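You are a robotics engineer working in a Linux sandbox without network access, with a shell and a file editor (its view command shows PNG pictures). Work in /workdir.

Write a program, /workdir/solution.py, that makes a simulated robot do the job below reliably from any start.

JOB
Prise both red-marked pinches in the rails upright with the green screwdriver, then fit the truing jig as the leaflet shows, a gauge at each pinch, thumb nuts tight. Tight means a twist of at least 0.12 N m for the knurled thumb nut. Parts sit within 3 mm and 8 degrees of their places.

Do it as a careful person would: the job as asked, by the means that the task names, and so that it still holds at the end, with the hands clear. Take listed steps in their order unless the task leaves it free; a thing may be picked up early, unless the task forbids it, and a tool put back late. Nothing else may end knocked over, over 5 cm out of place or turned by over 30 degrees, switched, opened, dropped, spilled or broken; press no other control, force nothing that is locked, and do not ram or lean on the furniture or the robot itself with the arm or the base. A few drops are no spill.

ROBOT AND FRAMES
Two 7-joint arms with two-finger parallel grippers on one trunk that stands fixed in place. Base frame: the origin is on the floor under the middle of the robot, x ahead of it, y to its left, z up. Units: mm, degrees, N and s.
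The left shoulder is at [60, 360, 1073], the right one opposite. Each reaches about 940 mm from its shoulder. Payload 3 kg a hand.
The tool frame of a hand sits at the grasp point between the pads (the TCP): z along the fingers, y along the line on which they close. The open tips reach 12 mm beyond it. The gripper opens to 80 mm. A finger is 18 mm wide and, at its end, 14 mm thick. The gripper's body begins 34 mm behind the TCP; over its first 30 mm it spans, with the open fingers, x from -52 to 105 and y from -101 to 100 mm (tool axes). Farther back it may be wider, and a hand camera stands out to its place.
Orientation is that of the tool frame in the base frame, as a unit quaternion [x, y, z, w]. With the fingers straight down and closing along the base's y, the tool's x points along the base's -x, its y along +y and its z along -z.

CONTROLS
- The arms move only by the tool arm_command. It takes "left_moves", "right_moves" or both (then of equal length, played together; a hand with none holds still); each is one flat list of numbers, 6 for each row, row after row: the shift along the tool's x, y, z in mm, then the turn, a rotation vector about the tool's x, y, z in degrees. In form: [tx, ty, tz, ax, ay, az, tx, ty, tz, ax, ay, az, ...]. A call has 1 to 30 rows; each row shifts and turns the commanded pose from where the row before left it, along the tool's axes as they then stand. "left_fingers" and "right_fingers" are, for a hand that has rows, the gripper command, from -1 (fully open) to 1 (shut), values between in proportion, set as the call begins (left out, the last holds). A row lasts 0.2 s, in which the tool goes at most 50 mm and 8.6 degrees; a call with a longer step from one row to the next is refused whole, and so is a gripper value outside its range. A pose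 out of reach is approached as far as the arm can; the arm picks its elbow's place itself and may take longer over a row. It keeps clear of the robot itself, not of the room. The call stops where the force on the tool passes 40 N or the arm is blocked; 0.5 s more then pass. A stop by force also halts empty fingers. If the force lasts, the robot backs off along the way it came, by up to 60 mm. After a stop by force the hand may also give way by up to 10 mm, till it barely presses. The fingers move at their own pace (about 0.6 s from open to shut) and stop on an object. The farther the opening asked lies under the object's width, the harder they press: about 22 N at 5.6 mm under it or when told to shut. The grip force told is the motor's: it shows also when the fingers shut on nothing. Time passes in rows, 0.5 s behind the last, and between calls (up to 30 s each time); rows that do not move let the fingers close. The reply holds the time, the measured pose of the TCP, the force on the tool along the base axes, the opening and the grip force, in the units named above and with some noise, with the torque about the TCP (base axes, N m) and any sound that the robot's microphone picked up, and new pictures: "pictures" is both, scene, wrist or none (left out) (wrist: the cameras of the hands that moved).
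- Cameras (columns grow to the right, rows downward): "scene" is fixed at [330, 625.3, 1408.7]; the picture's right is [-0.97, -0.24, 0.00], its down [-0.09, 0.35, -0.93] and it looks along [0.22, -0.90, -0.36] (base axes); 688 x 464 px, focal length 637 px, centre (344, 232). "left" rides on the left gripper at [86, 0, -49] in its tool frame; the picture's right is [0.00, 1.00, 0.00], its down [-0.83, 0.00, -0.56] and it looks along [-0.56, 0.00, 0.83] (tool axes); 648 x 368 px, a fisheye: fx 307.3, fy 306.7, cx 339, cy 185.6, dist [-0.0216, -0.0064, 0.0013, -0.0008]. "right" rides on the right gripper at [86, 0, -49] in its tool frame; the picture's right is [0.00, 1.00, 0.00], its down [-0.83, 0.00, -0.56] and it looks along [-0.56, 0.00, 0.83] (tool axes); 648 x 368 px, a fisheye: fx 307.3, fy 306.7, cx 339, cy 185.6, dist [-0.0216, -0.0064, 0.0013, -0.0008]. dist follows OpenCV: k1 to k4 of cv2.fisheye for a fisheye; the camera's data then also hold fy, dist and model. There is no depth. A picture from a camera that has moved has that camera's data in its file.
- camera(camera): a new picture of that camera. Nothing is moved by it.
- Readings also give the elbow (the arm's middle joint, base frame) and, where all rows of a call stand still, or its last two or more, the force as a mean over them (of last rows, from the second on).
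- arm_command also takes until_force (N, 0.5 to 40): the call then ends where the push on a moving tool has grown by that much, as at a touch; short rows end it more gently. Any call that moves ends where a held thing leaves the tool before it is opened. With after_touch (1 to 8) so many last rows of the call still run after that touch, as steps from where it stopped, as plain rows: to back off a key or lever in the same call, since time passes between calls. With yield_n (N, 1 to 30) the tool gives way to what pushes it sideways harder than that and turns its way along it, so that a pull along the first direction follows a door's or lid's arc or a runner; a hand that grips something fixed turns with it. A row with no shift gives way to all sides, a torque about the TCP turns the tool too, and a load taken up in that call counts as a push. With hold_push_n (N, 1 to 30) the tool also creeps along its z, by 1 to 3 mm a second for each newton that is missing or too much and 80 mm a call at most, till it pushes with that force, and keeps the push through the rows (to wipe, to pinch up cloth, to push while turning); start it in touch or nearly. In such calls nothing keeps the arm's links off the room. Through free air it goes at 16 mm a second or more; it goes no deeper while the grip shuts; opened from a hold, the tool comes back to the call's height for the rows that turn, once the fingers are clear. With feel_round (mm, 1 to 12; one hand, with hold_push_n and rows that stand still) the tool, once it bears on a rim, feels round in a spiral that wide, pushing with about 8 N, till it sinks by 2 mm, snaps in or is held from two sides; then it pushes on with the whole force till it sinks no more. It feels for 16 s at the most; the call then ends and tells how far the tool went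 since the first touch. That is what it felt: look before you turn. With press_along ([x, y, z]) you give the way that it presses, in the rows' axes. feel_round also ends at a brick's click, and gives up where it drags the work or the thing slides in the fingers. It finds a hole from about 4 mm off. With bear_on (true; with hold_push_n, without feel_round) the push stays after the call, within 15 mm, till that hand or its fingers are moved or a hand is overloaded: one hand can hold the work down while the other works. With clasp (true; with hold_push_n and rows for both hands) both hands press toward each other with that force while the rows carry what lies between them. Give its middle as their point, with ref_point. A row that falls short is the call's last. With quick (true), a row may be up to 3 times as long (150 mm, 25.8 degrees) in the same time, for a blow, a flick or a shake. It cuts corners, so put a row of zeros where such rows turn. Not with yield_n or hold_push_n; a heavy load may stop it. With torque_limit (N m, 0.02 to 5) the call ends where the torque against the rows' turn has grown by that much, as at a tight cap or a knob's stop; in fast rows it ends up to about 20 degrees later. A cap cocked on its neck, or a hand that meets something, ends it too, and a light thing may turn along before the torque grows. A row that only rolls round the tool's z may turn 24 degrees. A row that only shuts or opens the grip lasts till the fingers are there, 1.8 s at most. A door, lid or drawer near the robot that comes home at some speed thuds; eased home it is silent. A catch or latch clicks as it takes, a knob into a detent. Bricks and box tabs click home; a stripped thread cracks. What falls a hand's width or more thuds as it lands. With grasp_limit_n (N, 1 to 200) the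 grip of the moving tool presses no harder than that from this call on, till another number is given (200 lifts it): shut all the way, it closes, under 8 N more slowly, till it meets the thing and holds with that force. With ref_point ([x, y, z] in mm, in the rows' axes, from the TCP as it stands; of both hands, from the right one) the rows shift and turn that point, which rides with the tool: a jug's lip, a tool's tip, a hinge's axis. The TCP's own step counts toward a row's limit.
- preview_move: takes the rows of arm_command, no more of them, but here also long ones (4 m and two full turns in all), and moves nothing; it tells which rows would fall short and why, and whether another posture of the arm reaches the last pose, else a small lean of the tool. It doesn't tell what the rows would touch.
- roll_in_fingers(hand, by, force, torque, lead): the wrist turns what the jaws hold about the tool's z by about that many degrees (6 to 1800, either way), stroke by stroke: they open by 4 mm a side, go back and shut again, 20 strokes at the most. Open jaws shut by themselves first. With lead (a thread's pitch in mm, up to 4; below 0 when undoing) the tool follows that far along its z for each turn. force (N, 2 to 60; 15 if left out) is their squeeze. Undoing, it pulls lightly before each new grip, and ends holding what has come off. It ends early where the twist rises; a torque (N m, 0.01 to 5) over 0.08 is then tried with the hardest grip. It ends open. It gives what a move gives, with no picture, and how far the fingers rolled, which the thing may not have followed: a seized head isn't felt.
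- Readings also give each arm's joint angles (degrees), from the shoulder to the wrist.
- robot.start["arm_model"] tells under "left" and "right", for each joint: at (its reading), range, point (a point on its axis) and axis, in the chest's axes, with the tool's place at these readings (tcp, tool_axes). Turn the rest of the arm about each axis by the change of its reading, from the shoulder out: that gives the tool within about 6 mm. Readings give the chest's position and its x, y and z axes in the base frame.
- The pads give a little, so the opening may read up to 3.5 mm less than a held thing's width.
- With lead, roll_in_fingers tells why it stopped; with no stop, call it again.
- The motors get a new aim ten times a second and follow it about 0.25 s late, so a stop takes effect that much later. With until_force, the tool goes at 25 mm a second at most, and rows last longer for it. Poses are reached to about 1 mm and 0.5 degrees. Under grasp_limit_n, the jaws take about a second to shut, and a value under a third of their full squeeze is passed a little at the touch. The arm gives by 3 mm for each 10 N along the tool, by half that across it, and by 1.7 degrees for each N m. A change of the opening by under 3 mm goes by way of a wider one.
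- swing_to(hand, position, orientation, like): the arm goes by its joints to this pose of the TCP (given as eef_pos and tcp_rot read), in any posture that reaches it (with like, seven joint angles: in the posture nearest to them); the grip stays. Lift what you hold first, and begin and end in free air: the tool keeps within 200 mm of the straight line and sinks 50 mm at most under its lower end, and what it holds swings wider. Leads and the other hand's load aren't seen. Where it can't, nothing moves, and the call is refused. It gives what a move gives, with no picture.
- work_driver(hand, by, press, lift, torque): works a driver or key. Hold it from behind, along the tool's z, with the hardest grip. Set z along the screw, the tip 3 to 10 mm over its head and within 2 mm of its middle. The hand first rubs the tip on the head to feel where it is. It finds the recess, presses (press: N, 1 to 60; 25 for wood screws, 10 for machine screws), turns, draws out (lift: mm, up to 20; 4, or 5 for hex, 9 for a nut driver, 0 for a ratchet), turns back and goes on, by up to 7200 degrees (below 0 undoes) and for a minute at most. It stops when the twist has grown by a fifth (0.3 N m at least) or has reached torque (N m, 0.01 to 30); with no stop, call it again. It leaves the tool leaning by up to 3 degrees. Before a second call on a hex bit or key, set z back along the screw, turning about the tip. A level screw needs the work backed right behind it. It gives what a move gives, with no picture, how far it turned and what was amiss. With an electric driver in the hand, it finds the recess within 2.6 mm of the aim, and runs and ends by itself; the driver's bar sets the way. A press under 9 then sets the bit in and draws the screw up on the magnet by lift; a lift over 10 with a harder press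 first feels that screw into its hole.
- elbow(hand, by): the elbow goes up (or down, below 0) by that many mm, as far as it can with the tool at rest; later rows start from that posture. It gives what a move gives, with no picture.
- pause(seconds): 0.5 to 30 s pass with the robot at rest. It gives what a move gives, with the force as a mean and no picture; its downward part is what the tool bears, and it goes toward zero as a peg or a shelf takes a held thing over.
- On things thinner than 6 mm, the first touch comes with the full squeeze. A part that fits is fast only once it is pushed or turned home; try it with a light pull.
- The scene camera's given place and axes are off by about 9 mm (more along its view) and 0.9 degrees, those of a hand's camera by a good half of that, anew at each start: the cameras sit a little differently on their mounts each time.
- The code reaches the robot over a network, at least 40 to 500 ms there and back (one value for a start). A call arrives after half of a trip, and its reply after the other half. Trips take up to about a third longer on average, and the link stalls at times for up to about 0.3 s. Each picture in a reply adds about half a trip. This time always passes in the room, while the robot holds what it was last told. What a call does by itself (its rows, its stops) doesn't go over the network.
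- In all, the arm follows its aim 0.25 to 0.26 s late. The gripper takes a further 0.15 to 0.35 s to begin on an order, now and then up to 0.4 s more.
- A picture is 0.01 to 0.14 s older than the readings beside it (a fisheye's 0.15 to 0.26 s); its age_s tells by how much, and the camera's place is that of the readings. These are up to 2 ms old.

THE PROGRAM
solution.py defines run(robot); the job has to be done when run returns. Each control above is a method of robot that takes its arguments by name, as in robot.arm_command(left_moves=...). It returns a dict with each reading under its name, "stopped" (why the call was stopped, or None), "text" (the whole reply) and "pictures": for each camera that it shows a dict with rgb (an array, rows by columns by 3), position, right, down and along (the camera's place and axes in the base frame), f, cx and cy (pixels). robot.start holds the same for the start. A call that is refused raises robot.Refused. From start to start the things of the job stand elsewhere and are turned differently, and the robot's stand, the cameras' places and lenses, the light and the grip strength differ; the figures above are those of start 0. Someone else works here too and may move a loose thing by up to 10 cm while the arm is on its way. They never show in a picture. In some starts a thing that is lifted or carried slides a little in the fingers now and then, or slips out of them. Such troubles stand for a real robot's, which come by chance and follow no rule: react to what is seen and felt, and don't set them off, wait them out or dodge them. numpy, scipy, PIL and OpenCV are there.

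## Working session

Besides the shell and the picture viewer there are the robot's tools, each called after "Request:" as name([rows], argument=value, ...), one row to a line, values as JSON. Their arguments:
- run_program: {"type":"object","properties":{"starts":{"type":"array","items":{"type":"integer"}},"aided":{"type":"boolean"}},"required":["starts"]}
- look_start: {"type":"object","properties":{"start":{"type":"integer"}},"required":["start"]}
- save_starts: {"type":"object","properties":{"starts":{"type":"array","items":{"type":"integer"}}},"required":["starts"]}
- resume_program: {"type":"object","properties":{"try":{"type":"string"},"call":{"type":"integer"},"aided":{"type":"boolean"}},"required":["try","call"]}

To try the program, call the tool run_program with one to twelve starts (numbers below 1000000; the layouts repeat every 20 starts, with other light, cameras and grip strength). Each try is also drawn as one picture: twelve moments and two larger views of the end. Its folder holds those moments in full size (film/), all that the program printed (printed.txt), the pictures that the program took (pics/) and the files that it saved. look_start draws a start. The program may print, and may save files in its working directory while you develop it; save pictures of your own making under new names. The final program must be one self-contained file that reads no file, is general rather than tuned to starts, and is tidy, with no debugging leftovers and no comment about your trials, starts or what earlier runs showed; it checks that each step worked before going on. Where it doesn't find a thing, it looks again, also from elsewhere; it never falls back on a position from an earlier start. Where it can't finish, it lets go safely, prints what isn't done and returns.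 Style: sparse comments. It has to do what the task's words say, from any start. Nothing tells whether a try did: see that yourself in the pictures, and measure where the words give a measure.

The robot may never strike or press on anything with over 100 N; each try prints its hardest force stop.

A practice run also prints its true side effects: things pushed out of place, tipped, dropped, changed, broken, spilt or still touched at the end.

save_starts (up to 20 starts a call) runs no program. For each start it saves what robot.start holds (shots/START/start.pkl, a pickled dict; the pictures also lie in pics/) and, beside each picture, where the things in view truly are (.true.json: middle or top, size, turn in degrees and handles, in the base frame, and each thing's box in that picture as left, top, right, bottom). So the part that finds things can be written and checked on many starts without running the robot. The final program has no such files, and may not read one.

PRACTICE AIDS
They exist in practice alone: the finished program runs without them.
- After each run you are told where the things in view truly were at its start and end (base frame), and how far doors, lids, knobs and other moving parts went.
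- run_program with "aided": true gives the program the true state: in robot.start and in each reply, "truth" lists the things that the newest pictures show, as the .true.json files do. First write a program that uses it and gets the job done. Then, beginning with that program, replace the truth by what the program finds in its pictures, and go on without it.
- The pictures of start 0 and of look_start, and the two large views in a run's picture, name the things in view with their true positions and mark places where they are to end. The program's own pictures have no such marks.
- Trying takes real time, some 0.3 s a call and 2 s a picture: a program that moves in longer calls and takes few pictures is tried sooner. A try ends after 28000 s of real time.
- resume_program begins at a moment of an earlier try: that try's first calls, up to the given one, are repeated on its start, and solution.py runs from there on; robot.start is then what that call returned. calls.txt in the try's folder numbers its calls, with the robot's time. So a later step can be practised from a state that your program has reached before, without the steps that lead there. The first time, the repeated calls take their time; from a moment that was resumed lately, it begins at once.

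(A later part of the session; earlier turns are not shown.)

View /workdir/v/sheet0.png

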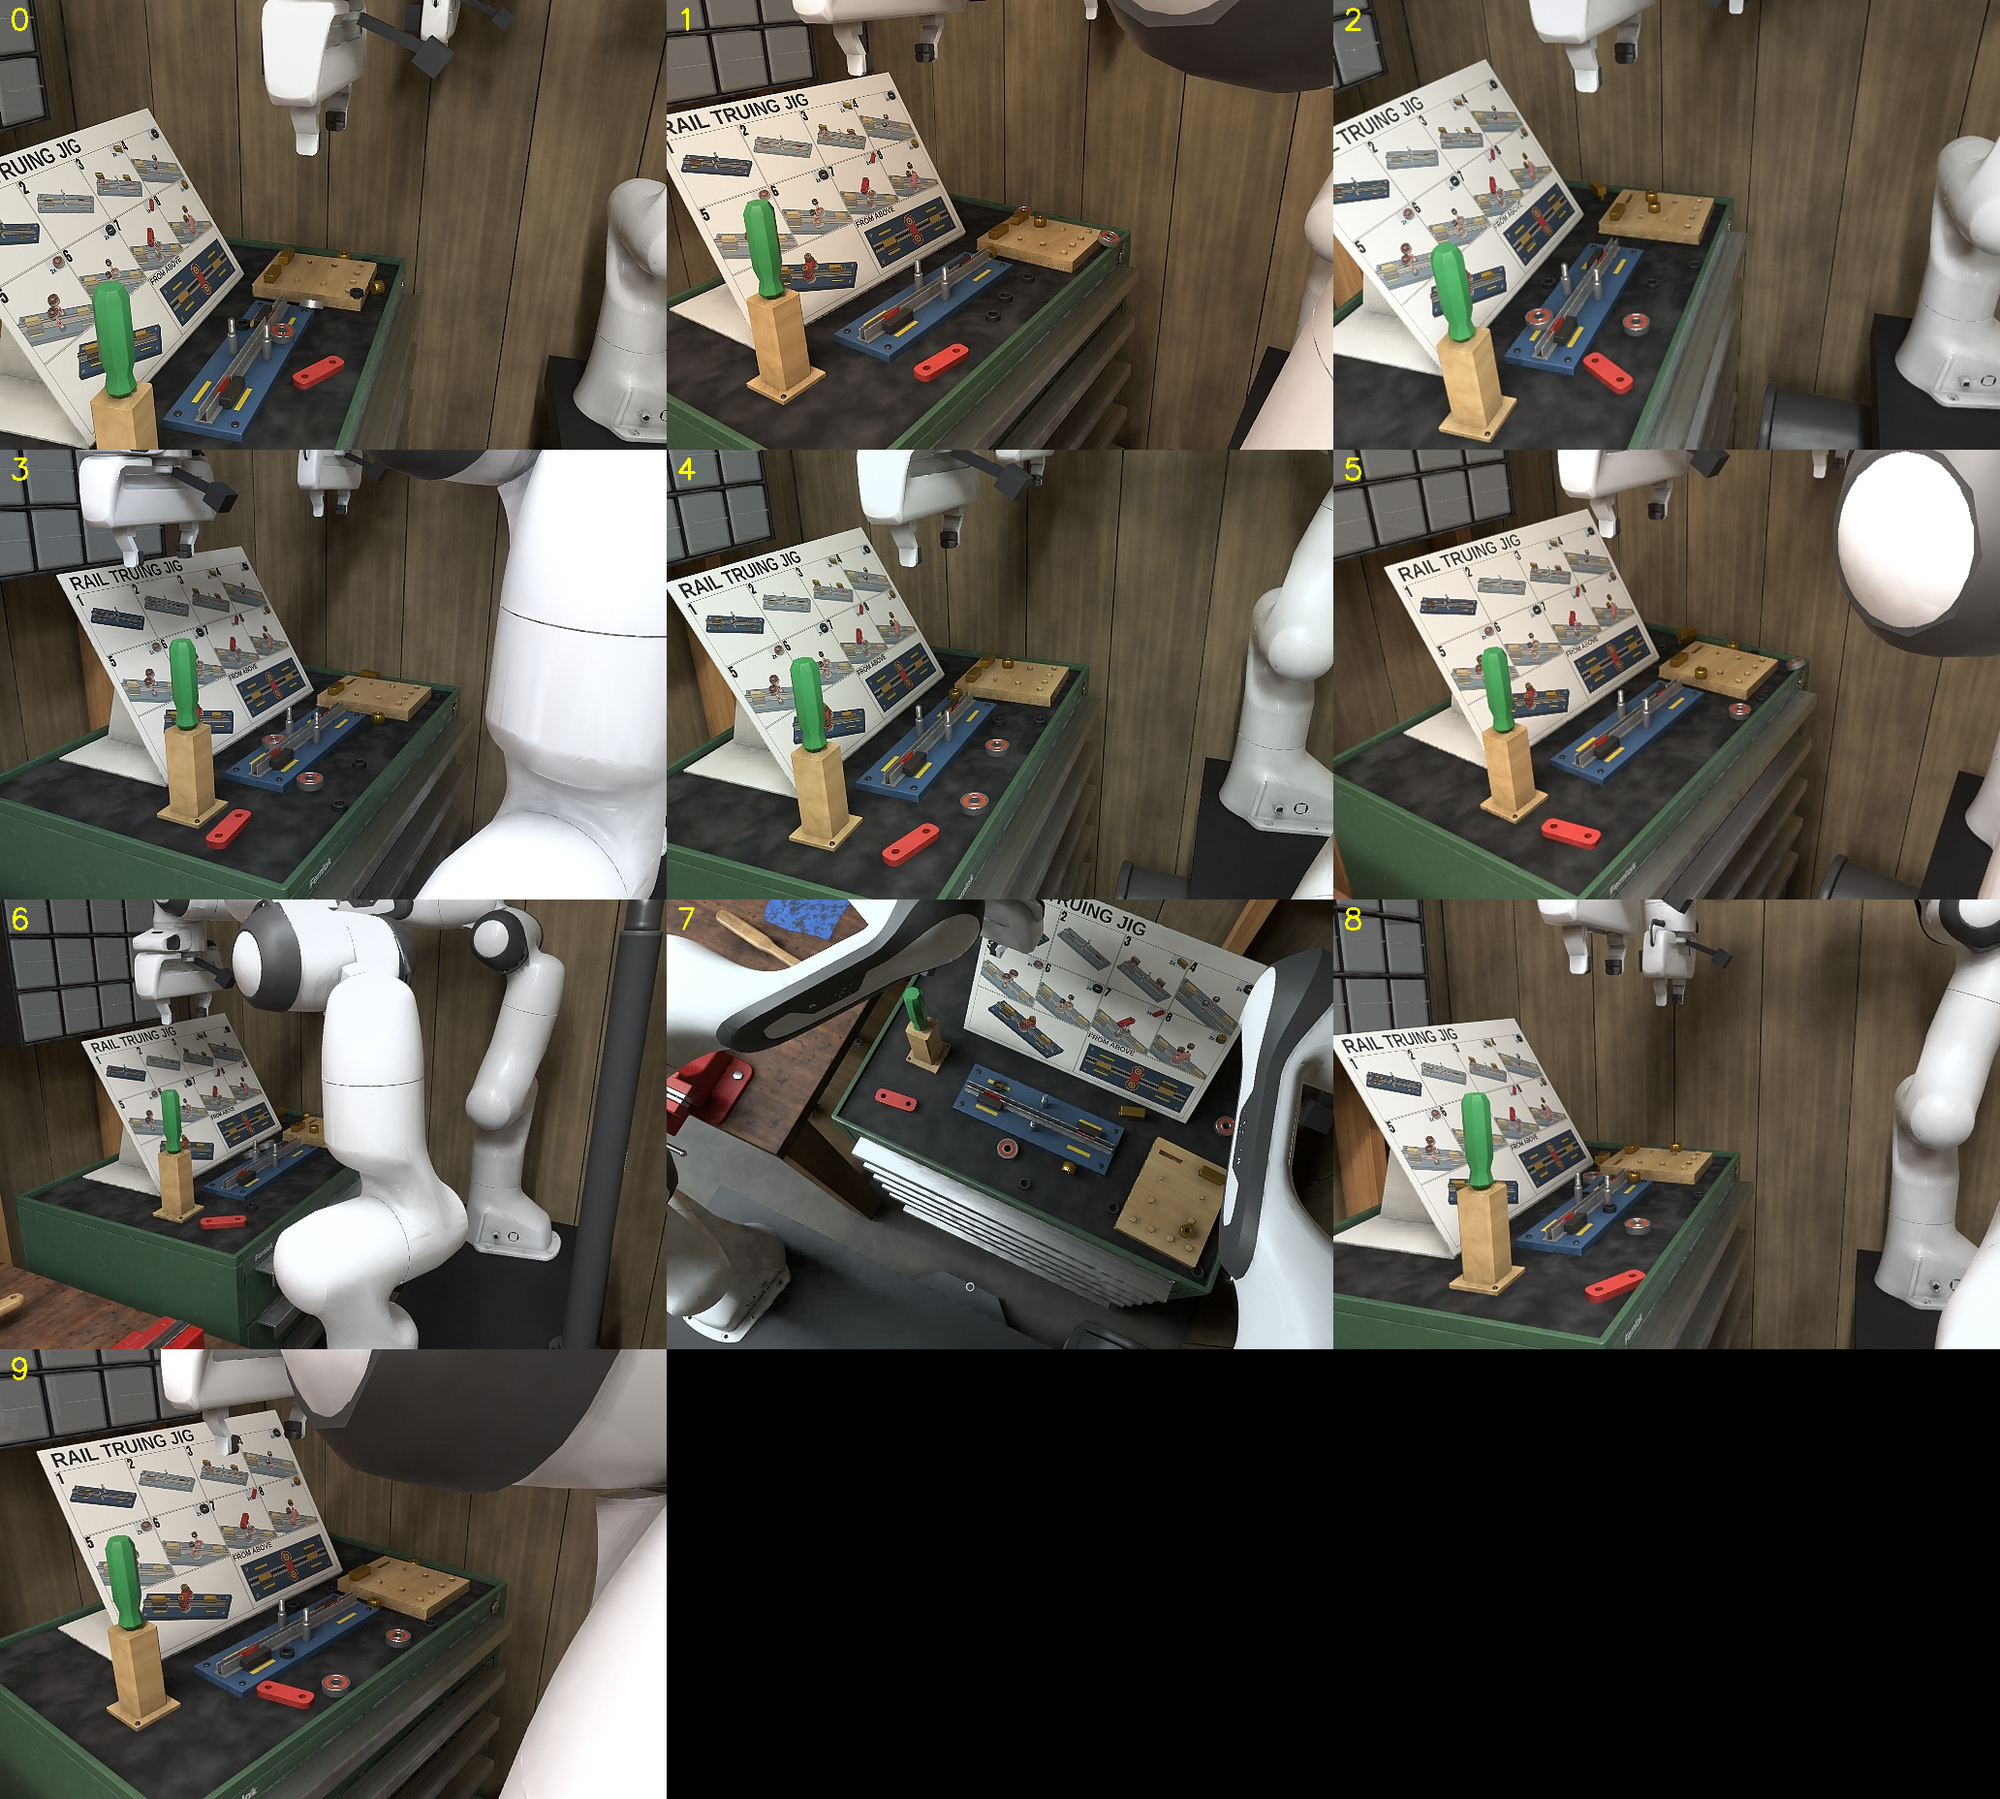

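```bash
cd /workdir; mkdir -p dev; cat > dev/lib0.py <<'E'
import numpy as np, cv2, pickle, math
from scipy.spatial.transform import Rotation as Rot
DOWN=np.array([[-1.,0,0],[0,1,0],[0,0,-1]])
def rx(a): return Rot.from_euler('x',a,degrees=True).as_matrix()
def ry(a): return Rot.from_euler('y',a,degrees=True).as_matrix()
def rz(a): return Rot.from_euler('z',a,degrees=True).as_matrix()
CAM=np.array([86.,0,-49]); ALONG=np.array([-.5629,0,.8266])
class B:
    def __init__(s,robot):
        s.r=robot; s.last=robot.start; s.n=0
    def pose(s,h):
        return np.array(s.last[h+'_eef_pos'],float),Rot.from_quat(s.last[h+'_tcp_rot']).as_matrix()
    def rows(s,p0,R0,p,R,step=45,turn=8):
        rv=Rot.from_matrix(R0.T@R).as_rotvec()
        n=max(1,int(math.ceil(max(np.linalg.norm(p-p0)/step,np.degrees(np.linalg.norm(rv))/turn))))
        out=[];Ri=R0
        for i in range(n):
            out.append(list(Ri.T@(p-p0)/n)+list(np.degrees(rv)/n)); Ri=Ri@Rot.from_rotvec(rv/n).as_matrix()
        return out
    def go(s,h,p,R=None,step=45,turn=8,fingers=None,still=0,**kw):
        p0,R0=s.pose(h); p=np.array(p,float)
        if R is None:R=R0
        rows=s.rows(p0,R0,p,R,step,turn)+[[0]*6]*still
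        if fingers is not None: kw[h+'_fingers']=fingers
        for i in range(0,len(rows),30):
            s.last=s.r.arm_command(**{h+'_moves':[float(x) for r in rows[i:i+30] for x in r]},**kw)
            if s.last['stopped']: print('STOPPED',s.last['stopped']);break
        q,Q=s.pose(h)
        print(h,'go',p.round(1),'->',q,'rot err',np.degrees(Rot.from_matrix(R.T@Q).as_rotvec()).round(1),'F',s.last[h+'_contact_force'],'T',s.last[h+'_wrist_torque'],'open',s.last[h+'_opening'],'t',s.last['time_s'])
        return s.last
    def look(s,h,target,R,dist,name=None):
        p=np.array(target)-R@ALONG*dist-R@CAM
        s.go(h,p,R,still=1)
        return s.snap(h,name)
    def snap(s,h,name=None):
        r=s.r.camera(camera=h)
        return r
E
cat dev/lib0.py > solution.py; cat >> solution.py <<'E'
def run(robot):
    b=B(robot)
    h='left'
    R=ry(-20)@DOWN
    n=np.array([-.81,0,.58]); up=np.array([.58,0,.81]); c=np.array([785.,-20,1093])
    r=b.look(h,c,R,260)
    print(r['text']); print(r.keys())
    for v in (70,-10,-90):
        for y in (130,0,-110):
            b.look(h,c+up*v+[0,y,0],R,150)
    R=ry(20)@DOWN
    b.go(h,[560,0,1150],R)
    for y in (85,0,-85):
        b.look(h,[590,y,975],R,150)
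    R=DOWN
    for y in (85,0,-85):
        b.look(h,[590,y,975],R,140)
    b.go(h,[500,200,1300],DOWN)
    h='right'
    R=ry(20)@DOWN
    b.look(h,[568,-250,975],R,220)
    b.look(h,[568,-250,975],DOWN,160)
E
```

```text
(no output)
```

Request:
run_program(starts=[0], aided=true)

```text
start 0: the program ran to its end; ended at 38 s after 38 calls; force stops 0; side effects: none; picture: runs/003_start0/film.png
truly, at the start (base frame, mm): groove gauge middle [630.0, -203.0, 979.0], turned -90.0 degrees; groove gauge middle [630.0, -273.0, 979.0], turned -90.0 degrees; spacer middle [507.0, -335.0, 964.0], turned -8.0 degrees; spacer middle [622.0, -327.0, 964.0], turned -18.0 degrees; ball roller middle [564.0, -50.0, 979.0], turned -6.0 degrees; ball roller middle [552.0, -149.0, 973.0], turned -148.0 degrees; spacer middle [624.0, -61.0, 976.0], turned -53.0 degrees; spacer middle [492.0, -183.0, 983.0], turned 177.0 degrees; roller bridge middle [500.0, 1.0, 964.0], turned 147.0 degrees; knurled thumb nut middle [470.0, -235.0, 971.0], turned -50.0 degrees; knurled thumb nut middle [547.0, -338.0, 967.0], turned -14.0 degrees; green flat screwdriver middle [620.0, 225.0, 1070.0], turned 47.0 degrees; near pinched rail middle [588.0, 85.0, 982.0], turned to 18.0 degrees (shut -2.0, open 24.0); far pinched rail middle [592.0, -85.0, 982.0], turned to 18.0 degrees (shut -2.0, open 24.0); jig parts board middle [568.0, -238.0, 972.0], turned -90.0 degrees; jig leaflet middle [785.0, -20.0, 1093.0], turned -90.0 degrees
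truly, at the end (base frame, mm): groove gauge middle [630.0, -203.0, 979.0], turned -90.0 degrees; groove gauge middle [630.0, -273.0, 979.0], turned -90.0 degrees; spacer middle [507.0, -335.0, 964.0], turned -8.0 degrees; spacer middle [622.0, -327.0, 964.0], turned -18.0 degrees; ball roller middle [564.0, -50.0, 979.0], turned -6.0 degrees; ball roller middle [552.0, -149.0, 973.0], turned -148.0 degrees; spacer middle [624.0, -61.0, 976.0], turned -53.0 degrees; spacer middle [492.0, -183.0, 983.0], turned 177.0 degrees; roller bridge middle [500.0, 1.0, 964.0], turned 147.0 degrees; knurled thumb nut middle [470.0, -235.0, 971.0], turned -50.0 degrees; knurled thumb nut middle [547.0, -338.0, 967.0], turned -14.0 degrees; jig parts board middle [568.0, -238.0, 972.0], turned -90.0 degrees; far pinched rail middle [592.0, -85.0, 982.0], turned to 18.0 degrees (shut -2.0, open 24.0); green flat screwdriver middle [620.0, 225.0, 1070.0], turned 47.0 degrees; top tool cabinet drawer middle [571.0, -20.0, 872.0], slid to 0.0 (shut 0.0, open 375.0); jig leaflet middle [785.0, -20.0, 1093.0], turned -90.0 degrees
truly, parts that move: near pinched rail turns from -2 (shut) to 24 (open) degrees: 18 at the start, 18 to 18 on the way, 18 at the end; far pinched rail turns from -2 (shut) to 24 (open) degrees: 18 at the start, 18 to 18 on the way, 18 at the end; bottom left small parts cabinet drawer slides from 0 (shut) to 125 (open) mm: 0 at the start, 0 to 0 on the way, 0 at the end; bottom second small parts cabinet drawer slides from 0 (shut) to 125 (open) mm: 0 at the start, 0 to 0 on the way, 0 at the end; middle left small parts cabinet drawer slides from 0 (shut) to 125 (open) mm: 0 at the start, 0 to 0 on the way, 0 at the end; bottom third small parts cabinet drawer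 slides from 0 (shut) to 125 (open) mm: 0 at the start, 0 to 0 on the way, 0 at the end; top tool cabinet drawer slides from 0 (shut) to 375 (open) mm: 0 at the start, 0 to 0 on the way, 0 at the end
-20.  1220.7] -> [ 801.2   69.2 1223. ] rot err [ 0.1 -0.5 -0.2] F [0.2, 0.1, -0.2] T [0.01, -0.06, 0.01] open 79.9 t 5.2
left go [ 801.4 -130.  1220.7] -> [ 800.    66.5 1221.1] rot err [-0.  -0.3 -0.2] F [0.6, -0.9, -0.6] T [0.02, 0.03, 0.02] open 79.9 t 6.1
left go [ 755.   110.  1155.9] -> [ 755.1  111.7 1156. ] rot err [0.2 0.1 0.2] F [0.4, -0.1, 0.3] T [-0.03, -0.01, 0.03] open 79.9 t 8.2
left go [ 755.   -20.  1155.9] -> [ 753.9  -21.6 1153.9] rot err [0.1 0.1 0.3] F [-0.6, 0.3, -0.3] T [-0.01, 0.0, -0.03] open 79.9 t 9.7
left go [ 755.  -130.  1155.9] -> [ 754.7  -71.2 1154.5] rot err [-0.  -0.  -0.2] F [-0.7, 0.6, 0.2] T [0.02, -0.04, 0.03] open 79.9 t 11.7
left go [ 708.6  110.  1091.1] -> [ 710.8  109.4 1091.8] rot err [-0.  -0.1 -0.2] F [-1.0, 0.4, 0.4] T [0.01, -0.01, 0.05] open 79.9 t 14.9
left go [ 708.6  -20.  1091.1] -> [ 708.5  -22.9 1090.6] rot err [-0.1 -0.   0.2] F [0.1, -0.3, -0.5] T [0.03, 0.0, 0.02] open 79.9 t 16.5
left go [ 708.6 -130.  1091.1] -> [ 708.3 -125.7 1091.1] rot err [ 0.1 -0.   0.3] F [0.3, 0.7, 0.5] T [-0.03, 0.02, 0.02] open 79.9 t 18.8
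left go [ 560.    0. 1150.] -> [ 5.593e+02 -1.000e-01  1.150e+03] rot err [ 0.2 -0.1 -0.2] F [0.1, -0.1, 1.1] T [0.0, 0.01, 0.0] open 79.9 t 21.4
left go [ 617.1   85.  1044.9] -> [ 615.1   85.  1044.5] rot err [0.2 0.3 0. ] F [1.5, 0.1, -0.2] T [0.01, 0.01, 0.0] open 79.9 t 23.1
left go [ 617.1    0.  1044.9] -> [ 615.8   -1.7 1044.3] rot err [-0.3 -0.1 -0.3] F [-0.3, -0.5, -0.2] T [-0.01, 0.0, -0.02] open 79.9 t 24.6
left go [ 617.1  -85.  1044.9] -> [ 618.6  -83.8 1045.9] rot err [-0.1 -0.2  0.3] F [0.8, -0.1, -0.6] T [0.0, 0.01, -0.01] open 79.9 t 26.0
left go [ 597.2   85.  1041.7] -> [ 595.8   84.5 1041. ] rot err [-0.1  0.2 -0.2] F [0.0, 1.2, 0.0] T [-0.01, 0.03, 0.0] open 79.9 t 27.9
left go [ 597.2    0.  1041.7] -> [5.9920e+02 5.0000e-01 1.0422e+03] rot err [0.3 0.  0.1] F [0.5, -0.4, -0.3] T [-0.02, -0.05, -0.02] open 79.9 t 29.9
left go [ 597.2  -85.  1041.7] -> [ 595.5  -83.9 1040.5] rot err [-0.2  0.2  0.1] F [-1.2, 0.2, 0.9] T [-0.02, -0.03, -0.02] open 79.9 t 31.2
left go [ 500.  200. 1300.] -> [ 499.3  199.6 1300.9] rot err [ 0.1 -0.2  0.1] F [0.0, 0.3, -0.2] T [-0.01, -0.03, 0.0] open 79.9 t 34.4
right go [ 577.9 -250.  1112.8] -> [ 578.1 -249.3 1112.6] rot err [0. 0. 0.] F [-1.1, 0.1, 0.4] T [0.0, 0.01, -0.02] open 80.3 t 36.8
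right go [ 563.9 -250.  1058.3] -> [ 563.3 -252.1 1059.4] rot err [ 0.   0.  -0.1] F [0.4, 0.2, 0.2] T [-0.02, -0.04, 0.02] open 80.3 t 38.2
```

```bash
cd /workdir; ls runs/003_start0 runs/003_start0/pics; head -60 runs/003_start0/printed.txt | cut -c1-400; head runs/003_start0/calls.txt
```

```text
runs/003_start0:
calls.txt
film
film.png
pics
printed.txt
solution.py

runs/003_start0/pics:
000_left.json
000_left.png
000_right.json
000_right.png
000_scene.json
000_scene.png
002_left.json
002_left.png
004_left.json
004_left.png
007_left.json
007_left.png
009_left.json
009_left.png
011_left.json
011_left.png
013_left.json
013_left.png
016_left.json
016_left.png
018_left.json
018_left.png
020_left.json
020_left.png
023_left.json
023_left.png
026_left.json
026_left.png
029_left.json
029_left.png
031_left.json
031_left.png
033_left.json
033_left.png
036_left.json
036_left.png
038_left.json
038_left.png
042_right.json
042_right.png
044_right.json
044_right.png
left go [ 671.5  -20.  1228.3] -> [ 671.9  -18.2 1227. ] rot err [0.  0.2 0. ] F [-0.1, 0.1, -0.1] T [0.04, -0.04, 0.0] open 79.9 t 2.0
taken
dict_keys(['stopped', 'text', 'taken', 'truth', 'pictures'])
left go [ 801.4  110.  1220.7] -> [ 800.8  109.  1221.7] rot err [ 0.  -0.1  0.2] F [-0.5, 0.9, 0.2] T [0.01, -0.01, -0.02] open 79.9 t 4.1
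left go [ 801.4  -20.  1220.7] -> [ 801.2   69.2 1223. ] rot err [ 0.1 -0.5 -0.2] F [0.2, 0.1, -0.2] T [0.01, -0.06, 0.01] open 79.9 t 5.2
left go [ 801.4 -130.  1220.7] -> [ 800.    66.5 1221.1] rot err [-0.  -0.3 -0.2] F [0.6, -0.9, -0.6] T [0.02, 0.03, 0.02] open 79.9 t 6.1
left go [ 755.   110.  1155.9] -> [ 755.1  111.7 1156. ] rot err [0.2 0.1 0.2] F [0.4, -0.1, 0.3] T [-0.03, -0.01, 0.03] open 79.9 t 8.2
left go [ 755.   -20.  1155.9] -> [ 753.9  -21.6 1153.9] rot err [0.1 0.1 0.3] F [-0.6, 0.3, -0.3] T [-0.01, 0.0, -0.03] open 79.9 t 9.7
left go [ 755.  -130.  1155.9] -> [ 754.7  -71.2 1154.5] rot err [-0.  -0.  -0.2] F [-0.7, 0.6, 0.2] T [0.02, -0.04, 0.03] open 79.9 t 11.7
left go [ 708.6  110.  1091.1] -> [ 710.8  109.4 1091.8] rot err [-0.  -0.1 -0.2] F [-1.0, 0.4, 0.4] T [0.01, -0.01, 0.05] open 79.9 t 14.9
left go [ 708.6  -20.  1091.1] -> [ 708.5  -22.9 1090.6] rot err [-0.1 -0.   0.2] F [0.1, -0.3, -0.5] T [0.03, 0.0, 0.02] open 79.9 t 16.5
left go [ 708.6 -130.  1091.1] -> [ 708.3 -125.7 1091.1] rot err [ 0.1 -0.   0.3] F [0.3, 0.7, 0.5] T [-0.03, 0.02, 0.02] open 79.9 t 18.8
left go [ 560.    0. 1150.] -> [ 5.593e+02 -1.000e-01  1.150e+03] rot err [ 0.2 -0.1 -0.2] F [0.1, -0.1, 1.1] T [0.0, 0.01, 0.0] open 79.9 t 21.4
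left go [ 617.1   85.  1044.9] -> [ 615.1   85.  1044.5] rot err [0.2 0.3 0. ] F [1.5, 0.1, -0.2] T [0.01, 0.01, 0.0] open 79.9 t 23.1
left go [ 617.1    0.  1044.9] -> [ 615.8   -1.7 1044.3] rot err [-0.3 -0.1 -0.3] F [-0.3, -0.5, -0.2] T [-0.01, 0.0, -0.02] open 79.9 t 24.6
left go [ 617.1  -85.  1044.9] -> [ 618.6  -83.8 1045.9] rot err [-0.1 -0.2  0.3] F [0.8, -0.1, -0.6] T [0.0, 0.01, -0.01] open 79.9 t 26.0
left go [ 597.2   85.  1041.7] -> [ 595.8   84.5 1041. ] rot err [-0.1  0.2 -0.2] F [0.0, 1.2, 0.0] T [-0.01, 0.03, 0.0] open 79.9 t 27.9
left go [ 597.2    0.  1041.7] -> [5.9920e+02 5.0000e-01 1.0422e+03] rot err [0.3 0.  0.1] F [0.5, -0.4, -0.3] T [-0.02, -0.05, -0.02] open 79.9 t 29.9
left go [ 597.2  -85.  1041.7] -> [ 595.5  -83.9 1040.5] rot err [-0.2  0.2  0.1] F [-1.2, 0.2, 0.9] T [-0.02, -0.03, -0.02] open 79.9 t 31.2
left go [ 500.  200. 1300.] -> [ 499.3  199.6 1300.9] rot err [ 0.1 -0.2  0.1] F [0.0, 0.3, -0.2] T [-0.01, -0.03, 0.0] open 79.9 t 34.4
right go [ 577.9 -250.  1112.8] -> [ 578.1 -249.3 1112.6] rot err [0. 0. 0.] F [-1.1, 0.1, 0.4] T [0.0, 0.01, -0.02] open 80.3 t 36.8
right go [ 563.9 -250.  1058.3] -> [ 563.3 -252.1 1059.4] rot err [ 0.   0.  -0.1] F [0.4, 0.2, 0.2] T [-0.02, -0.04, 0.02] open 80.3 t 38.2
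1 2.0 s arm_command
2 2.1 s camera
3 4.1 s arm_command
4 4.1 s camera
5 5.2 s arm_command
6 5.3 s camera
7 6.1 s arm_command
8 6.2 s camera
9 8.2 s arm_command
10 8.3 s camera
```

View /workdir/runs/003_start0/film.png

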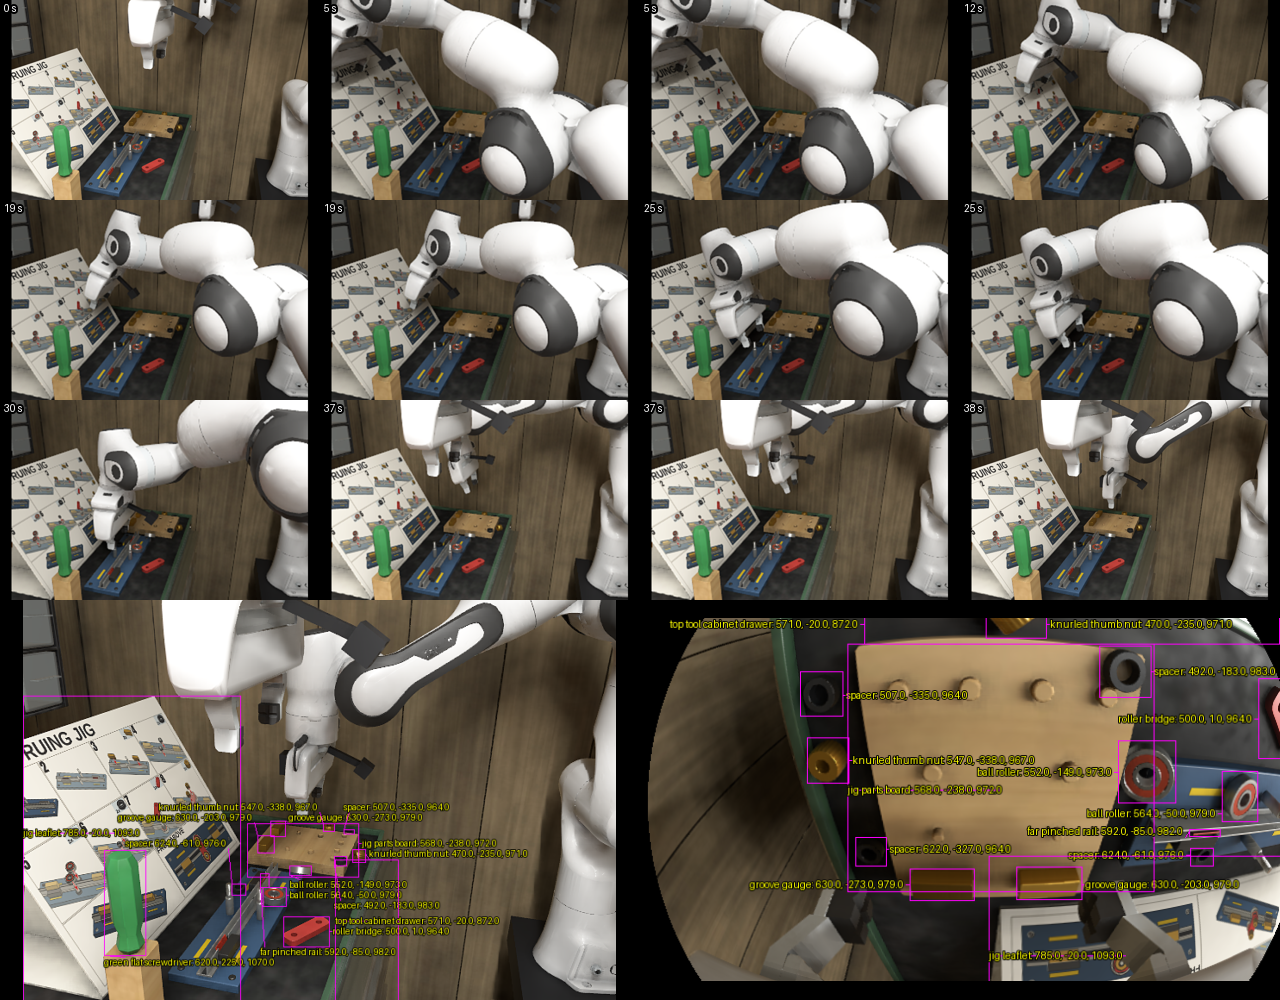

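```bash
cd /workdir; cat > dev/vis.py <<'E'
import numpy as np, cv2, json
def load(path):
    path=path.replace('.png','')
    c=json.load(open(path+'.json')); c['rgb']=cv2.imread(path+'.png')[:,:,::-1].copy()
    return c
def project(c,P):
    P=np.asarray(P,float); d=P-np.asarray(c['position'])
    x,y,z=d@np.asarray(c['right']),d@np.asarray(c['down']),d@np.asarray(c['along'])
    if 'dist' not in c: return np.stack([c['cx']+c['f']*x/z,c['cy']+c['f']*y/z],-1)
    r=np.hypot(x,y)+1e-9; t=np.arctan2(r,z); k=c['dist']
    td=t*(1+k[0]*t**2+k[1]*t**4+k[2]*t**6+k[3]*t**8)
    return np.stack([c['cx']+c['f']*td*x/r,c['cy']+c['fy']*td*y/r],-1)
def rect(c,o,u,v,w,h,s):
    U,V=np.meshgrid((np.arange(int(w*s))-w*s/2+.5)/s,(np.arange(int(h*s))-h*s/2+.5)/s)
    P=np.asarray(o,float)+U[...,None]*np.asarray(u)+V[...,None]*np.asarray(v)
    p=project(c,P).astype(np.float32)
    return cv2.remap(c['rgb'],p[...,0],p[...,1],cv2.INTER_CUBIC)
def save(n,im): cv2.imwrite('/workdir/v/'+n+'.png',np.ascontiguousarray(im[:,:,::-1]))
E
python3 -c "
import sys; sys.path.insert(0,'dev')
from vis import *
d='runs/003_start0/pics/'
ims=[np.rot90(load(d+n+'_left')['rgb'],2) for n in '002 004 011 013 016 018 020 023'.split()]
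ims=[cv2.resize(i,None,fx=1.5,fy=1.5,interpolation=cv2.INTER_CUBIC) for i in ims]
save('a',np.vstack([np.hstack(ims[i:i+2]) for i in range(0,4,2)]))
save('b',np.vstack([np.hstack(ims[i:i+2]) for i in range(4,8,2)]))
ims=[np.rot90(load(d+n+'_left')['rgb'],2) for n in '026 029 031 033 036 038'.split()]
ims=[cv2.resize(i,None,fx=1.5,fy=1.5,interpolation=cv2.INTER_CUBIC) for i in ims]
save('c',np.vstack([np.hstack([ims[i],ims[i+3]]) for i in range(0,3)]))
"
```

```text
(no output)
```

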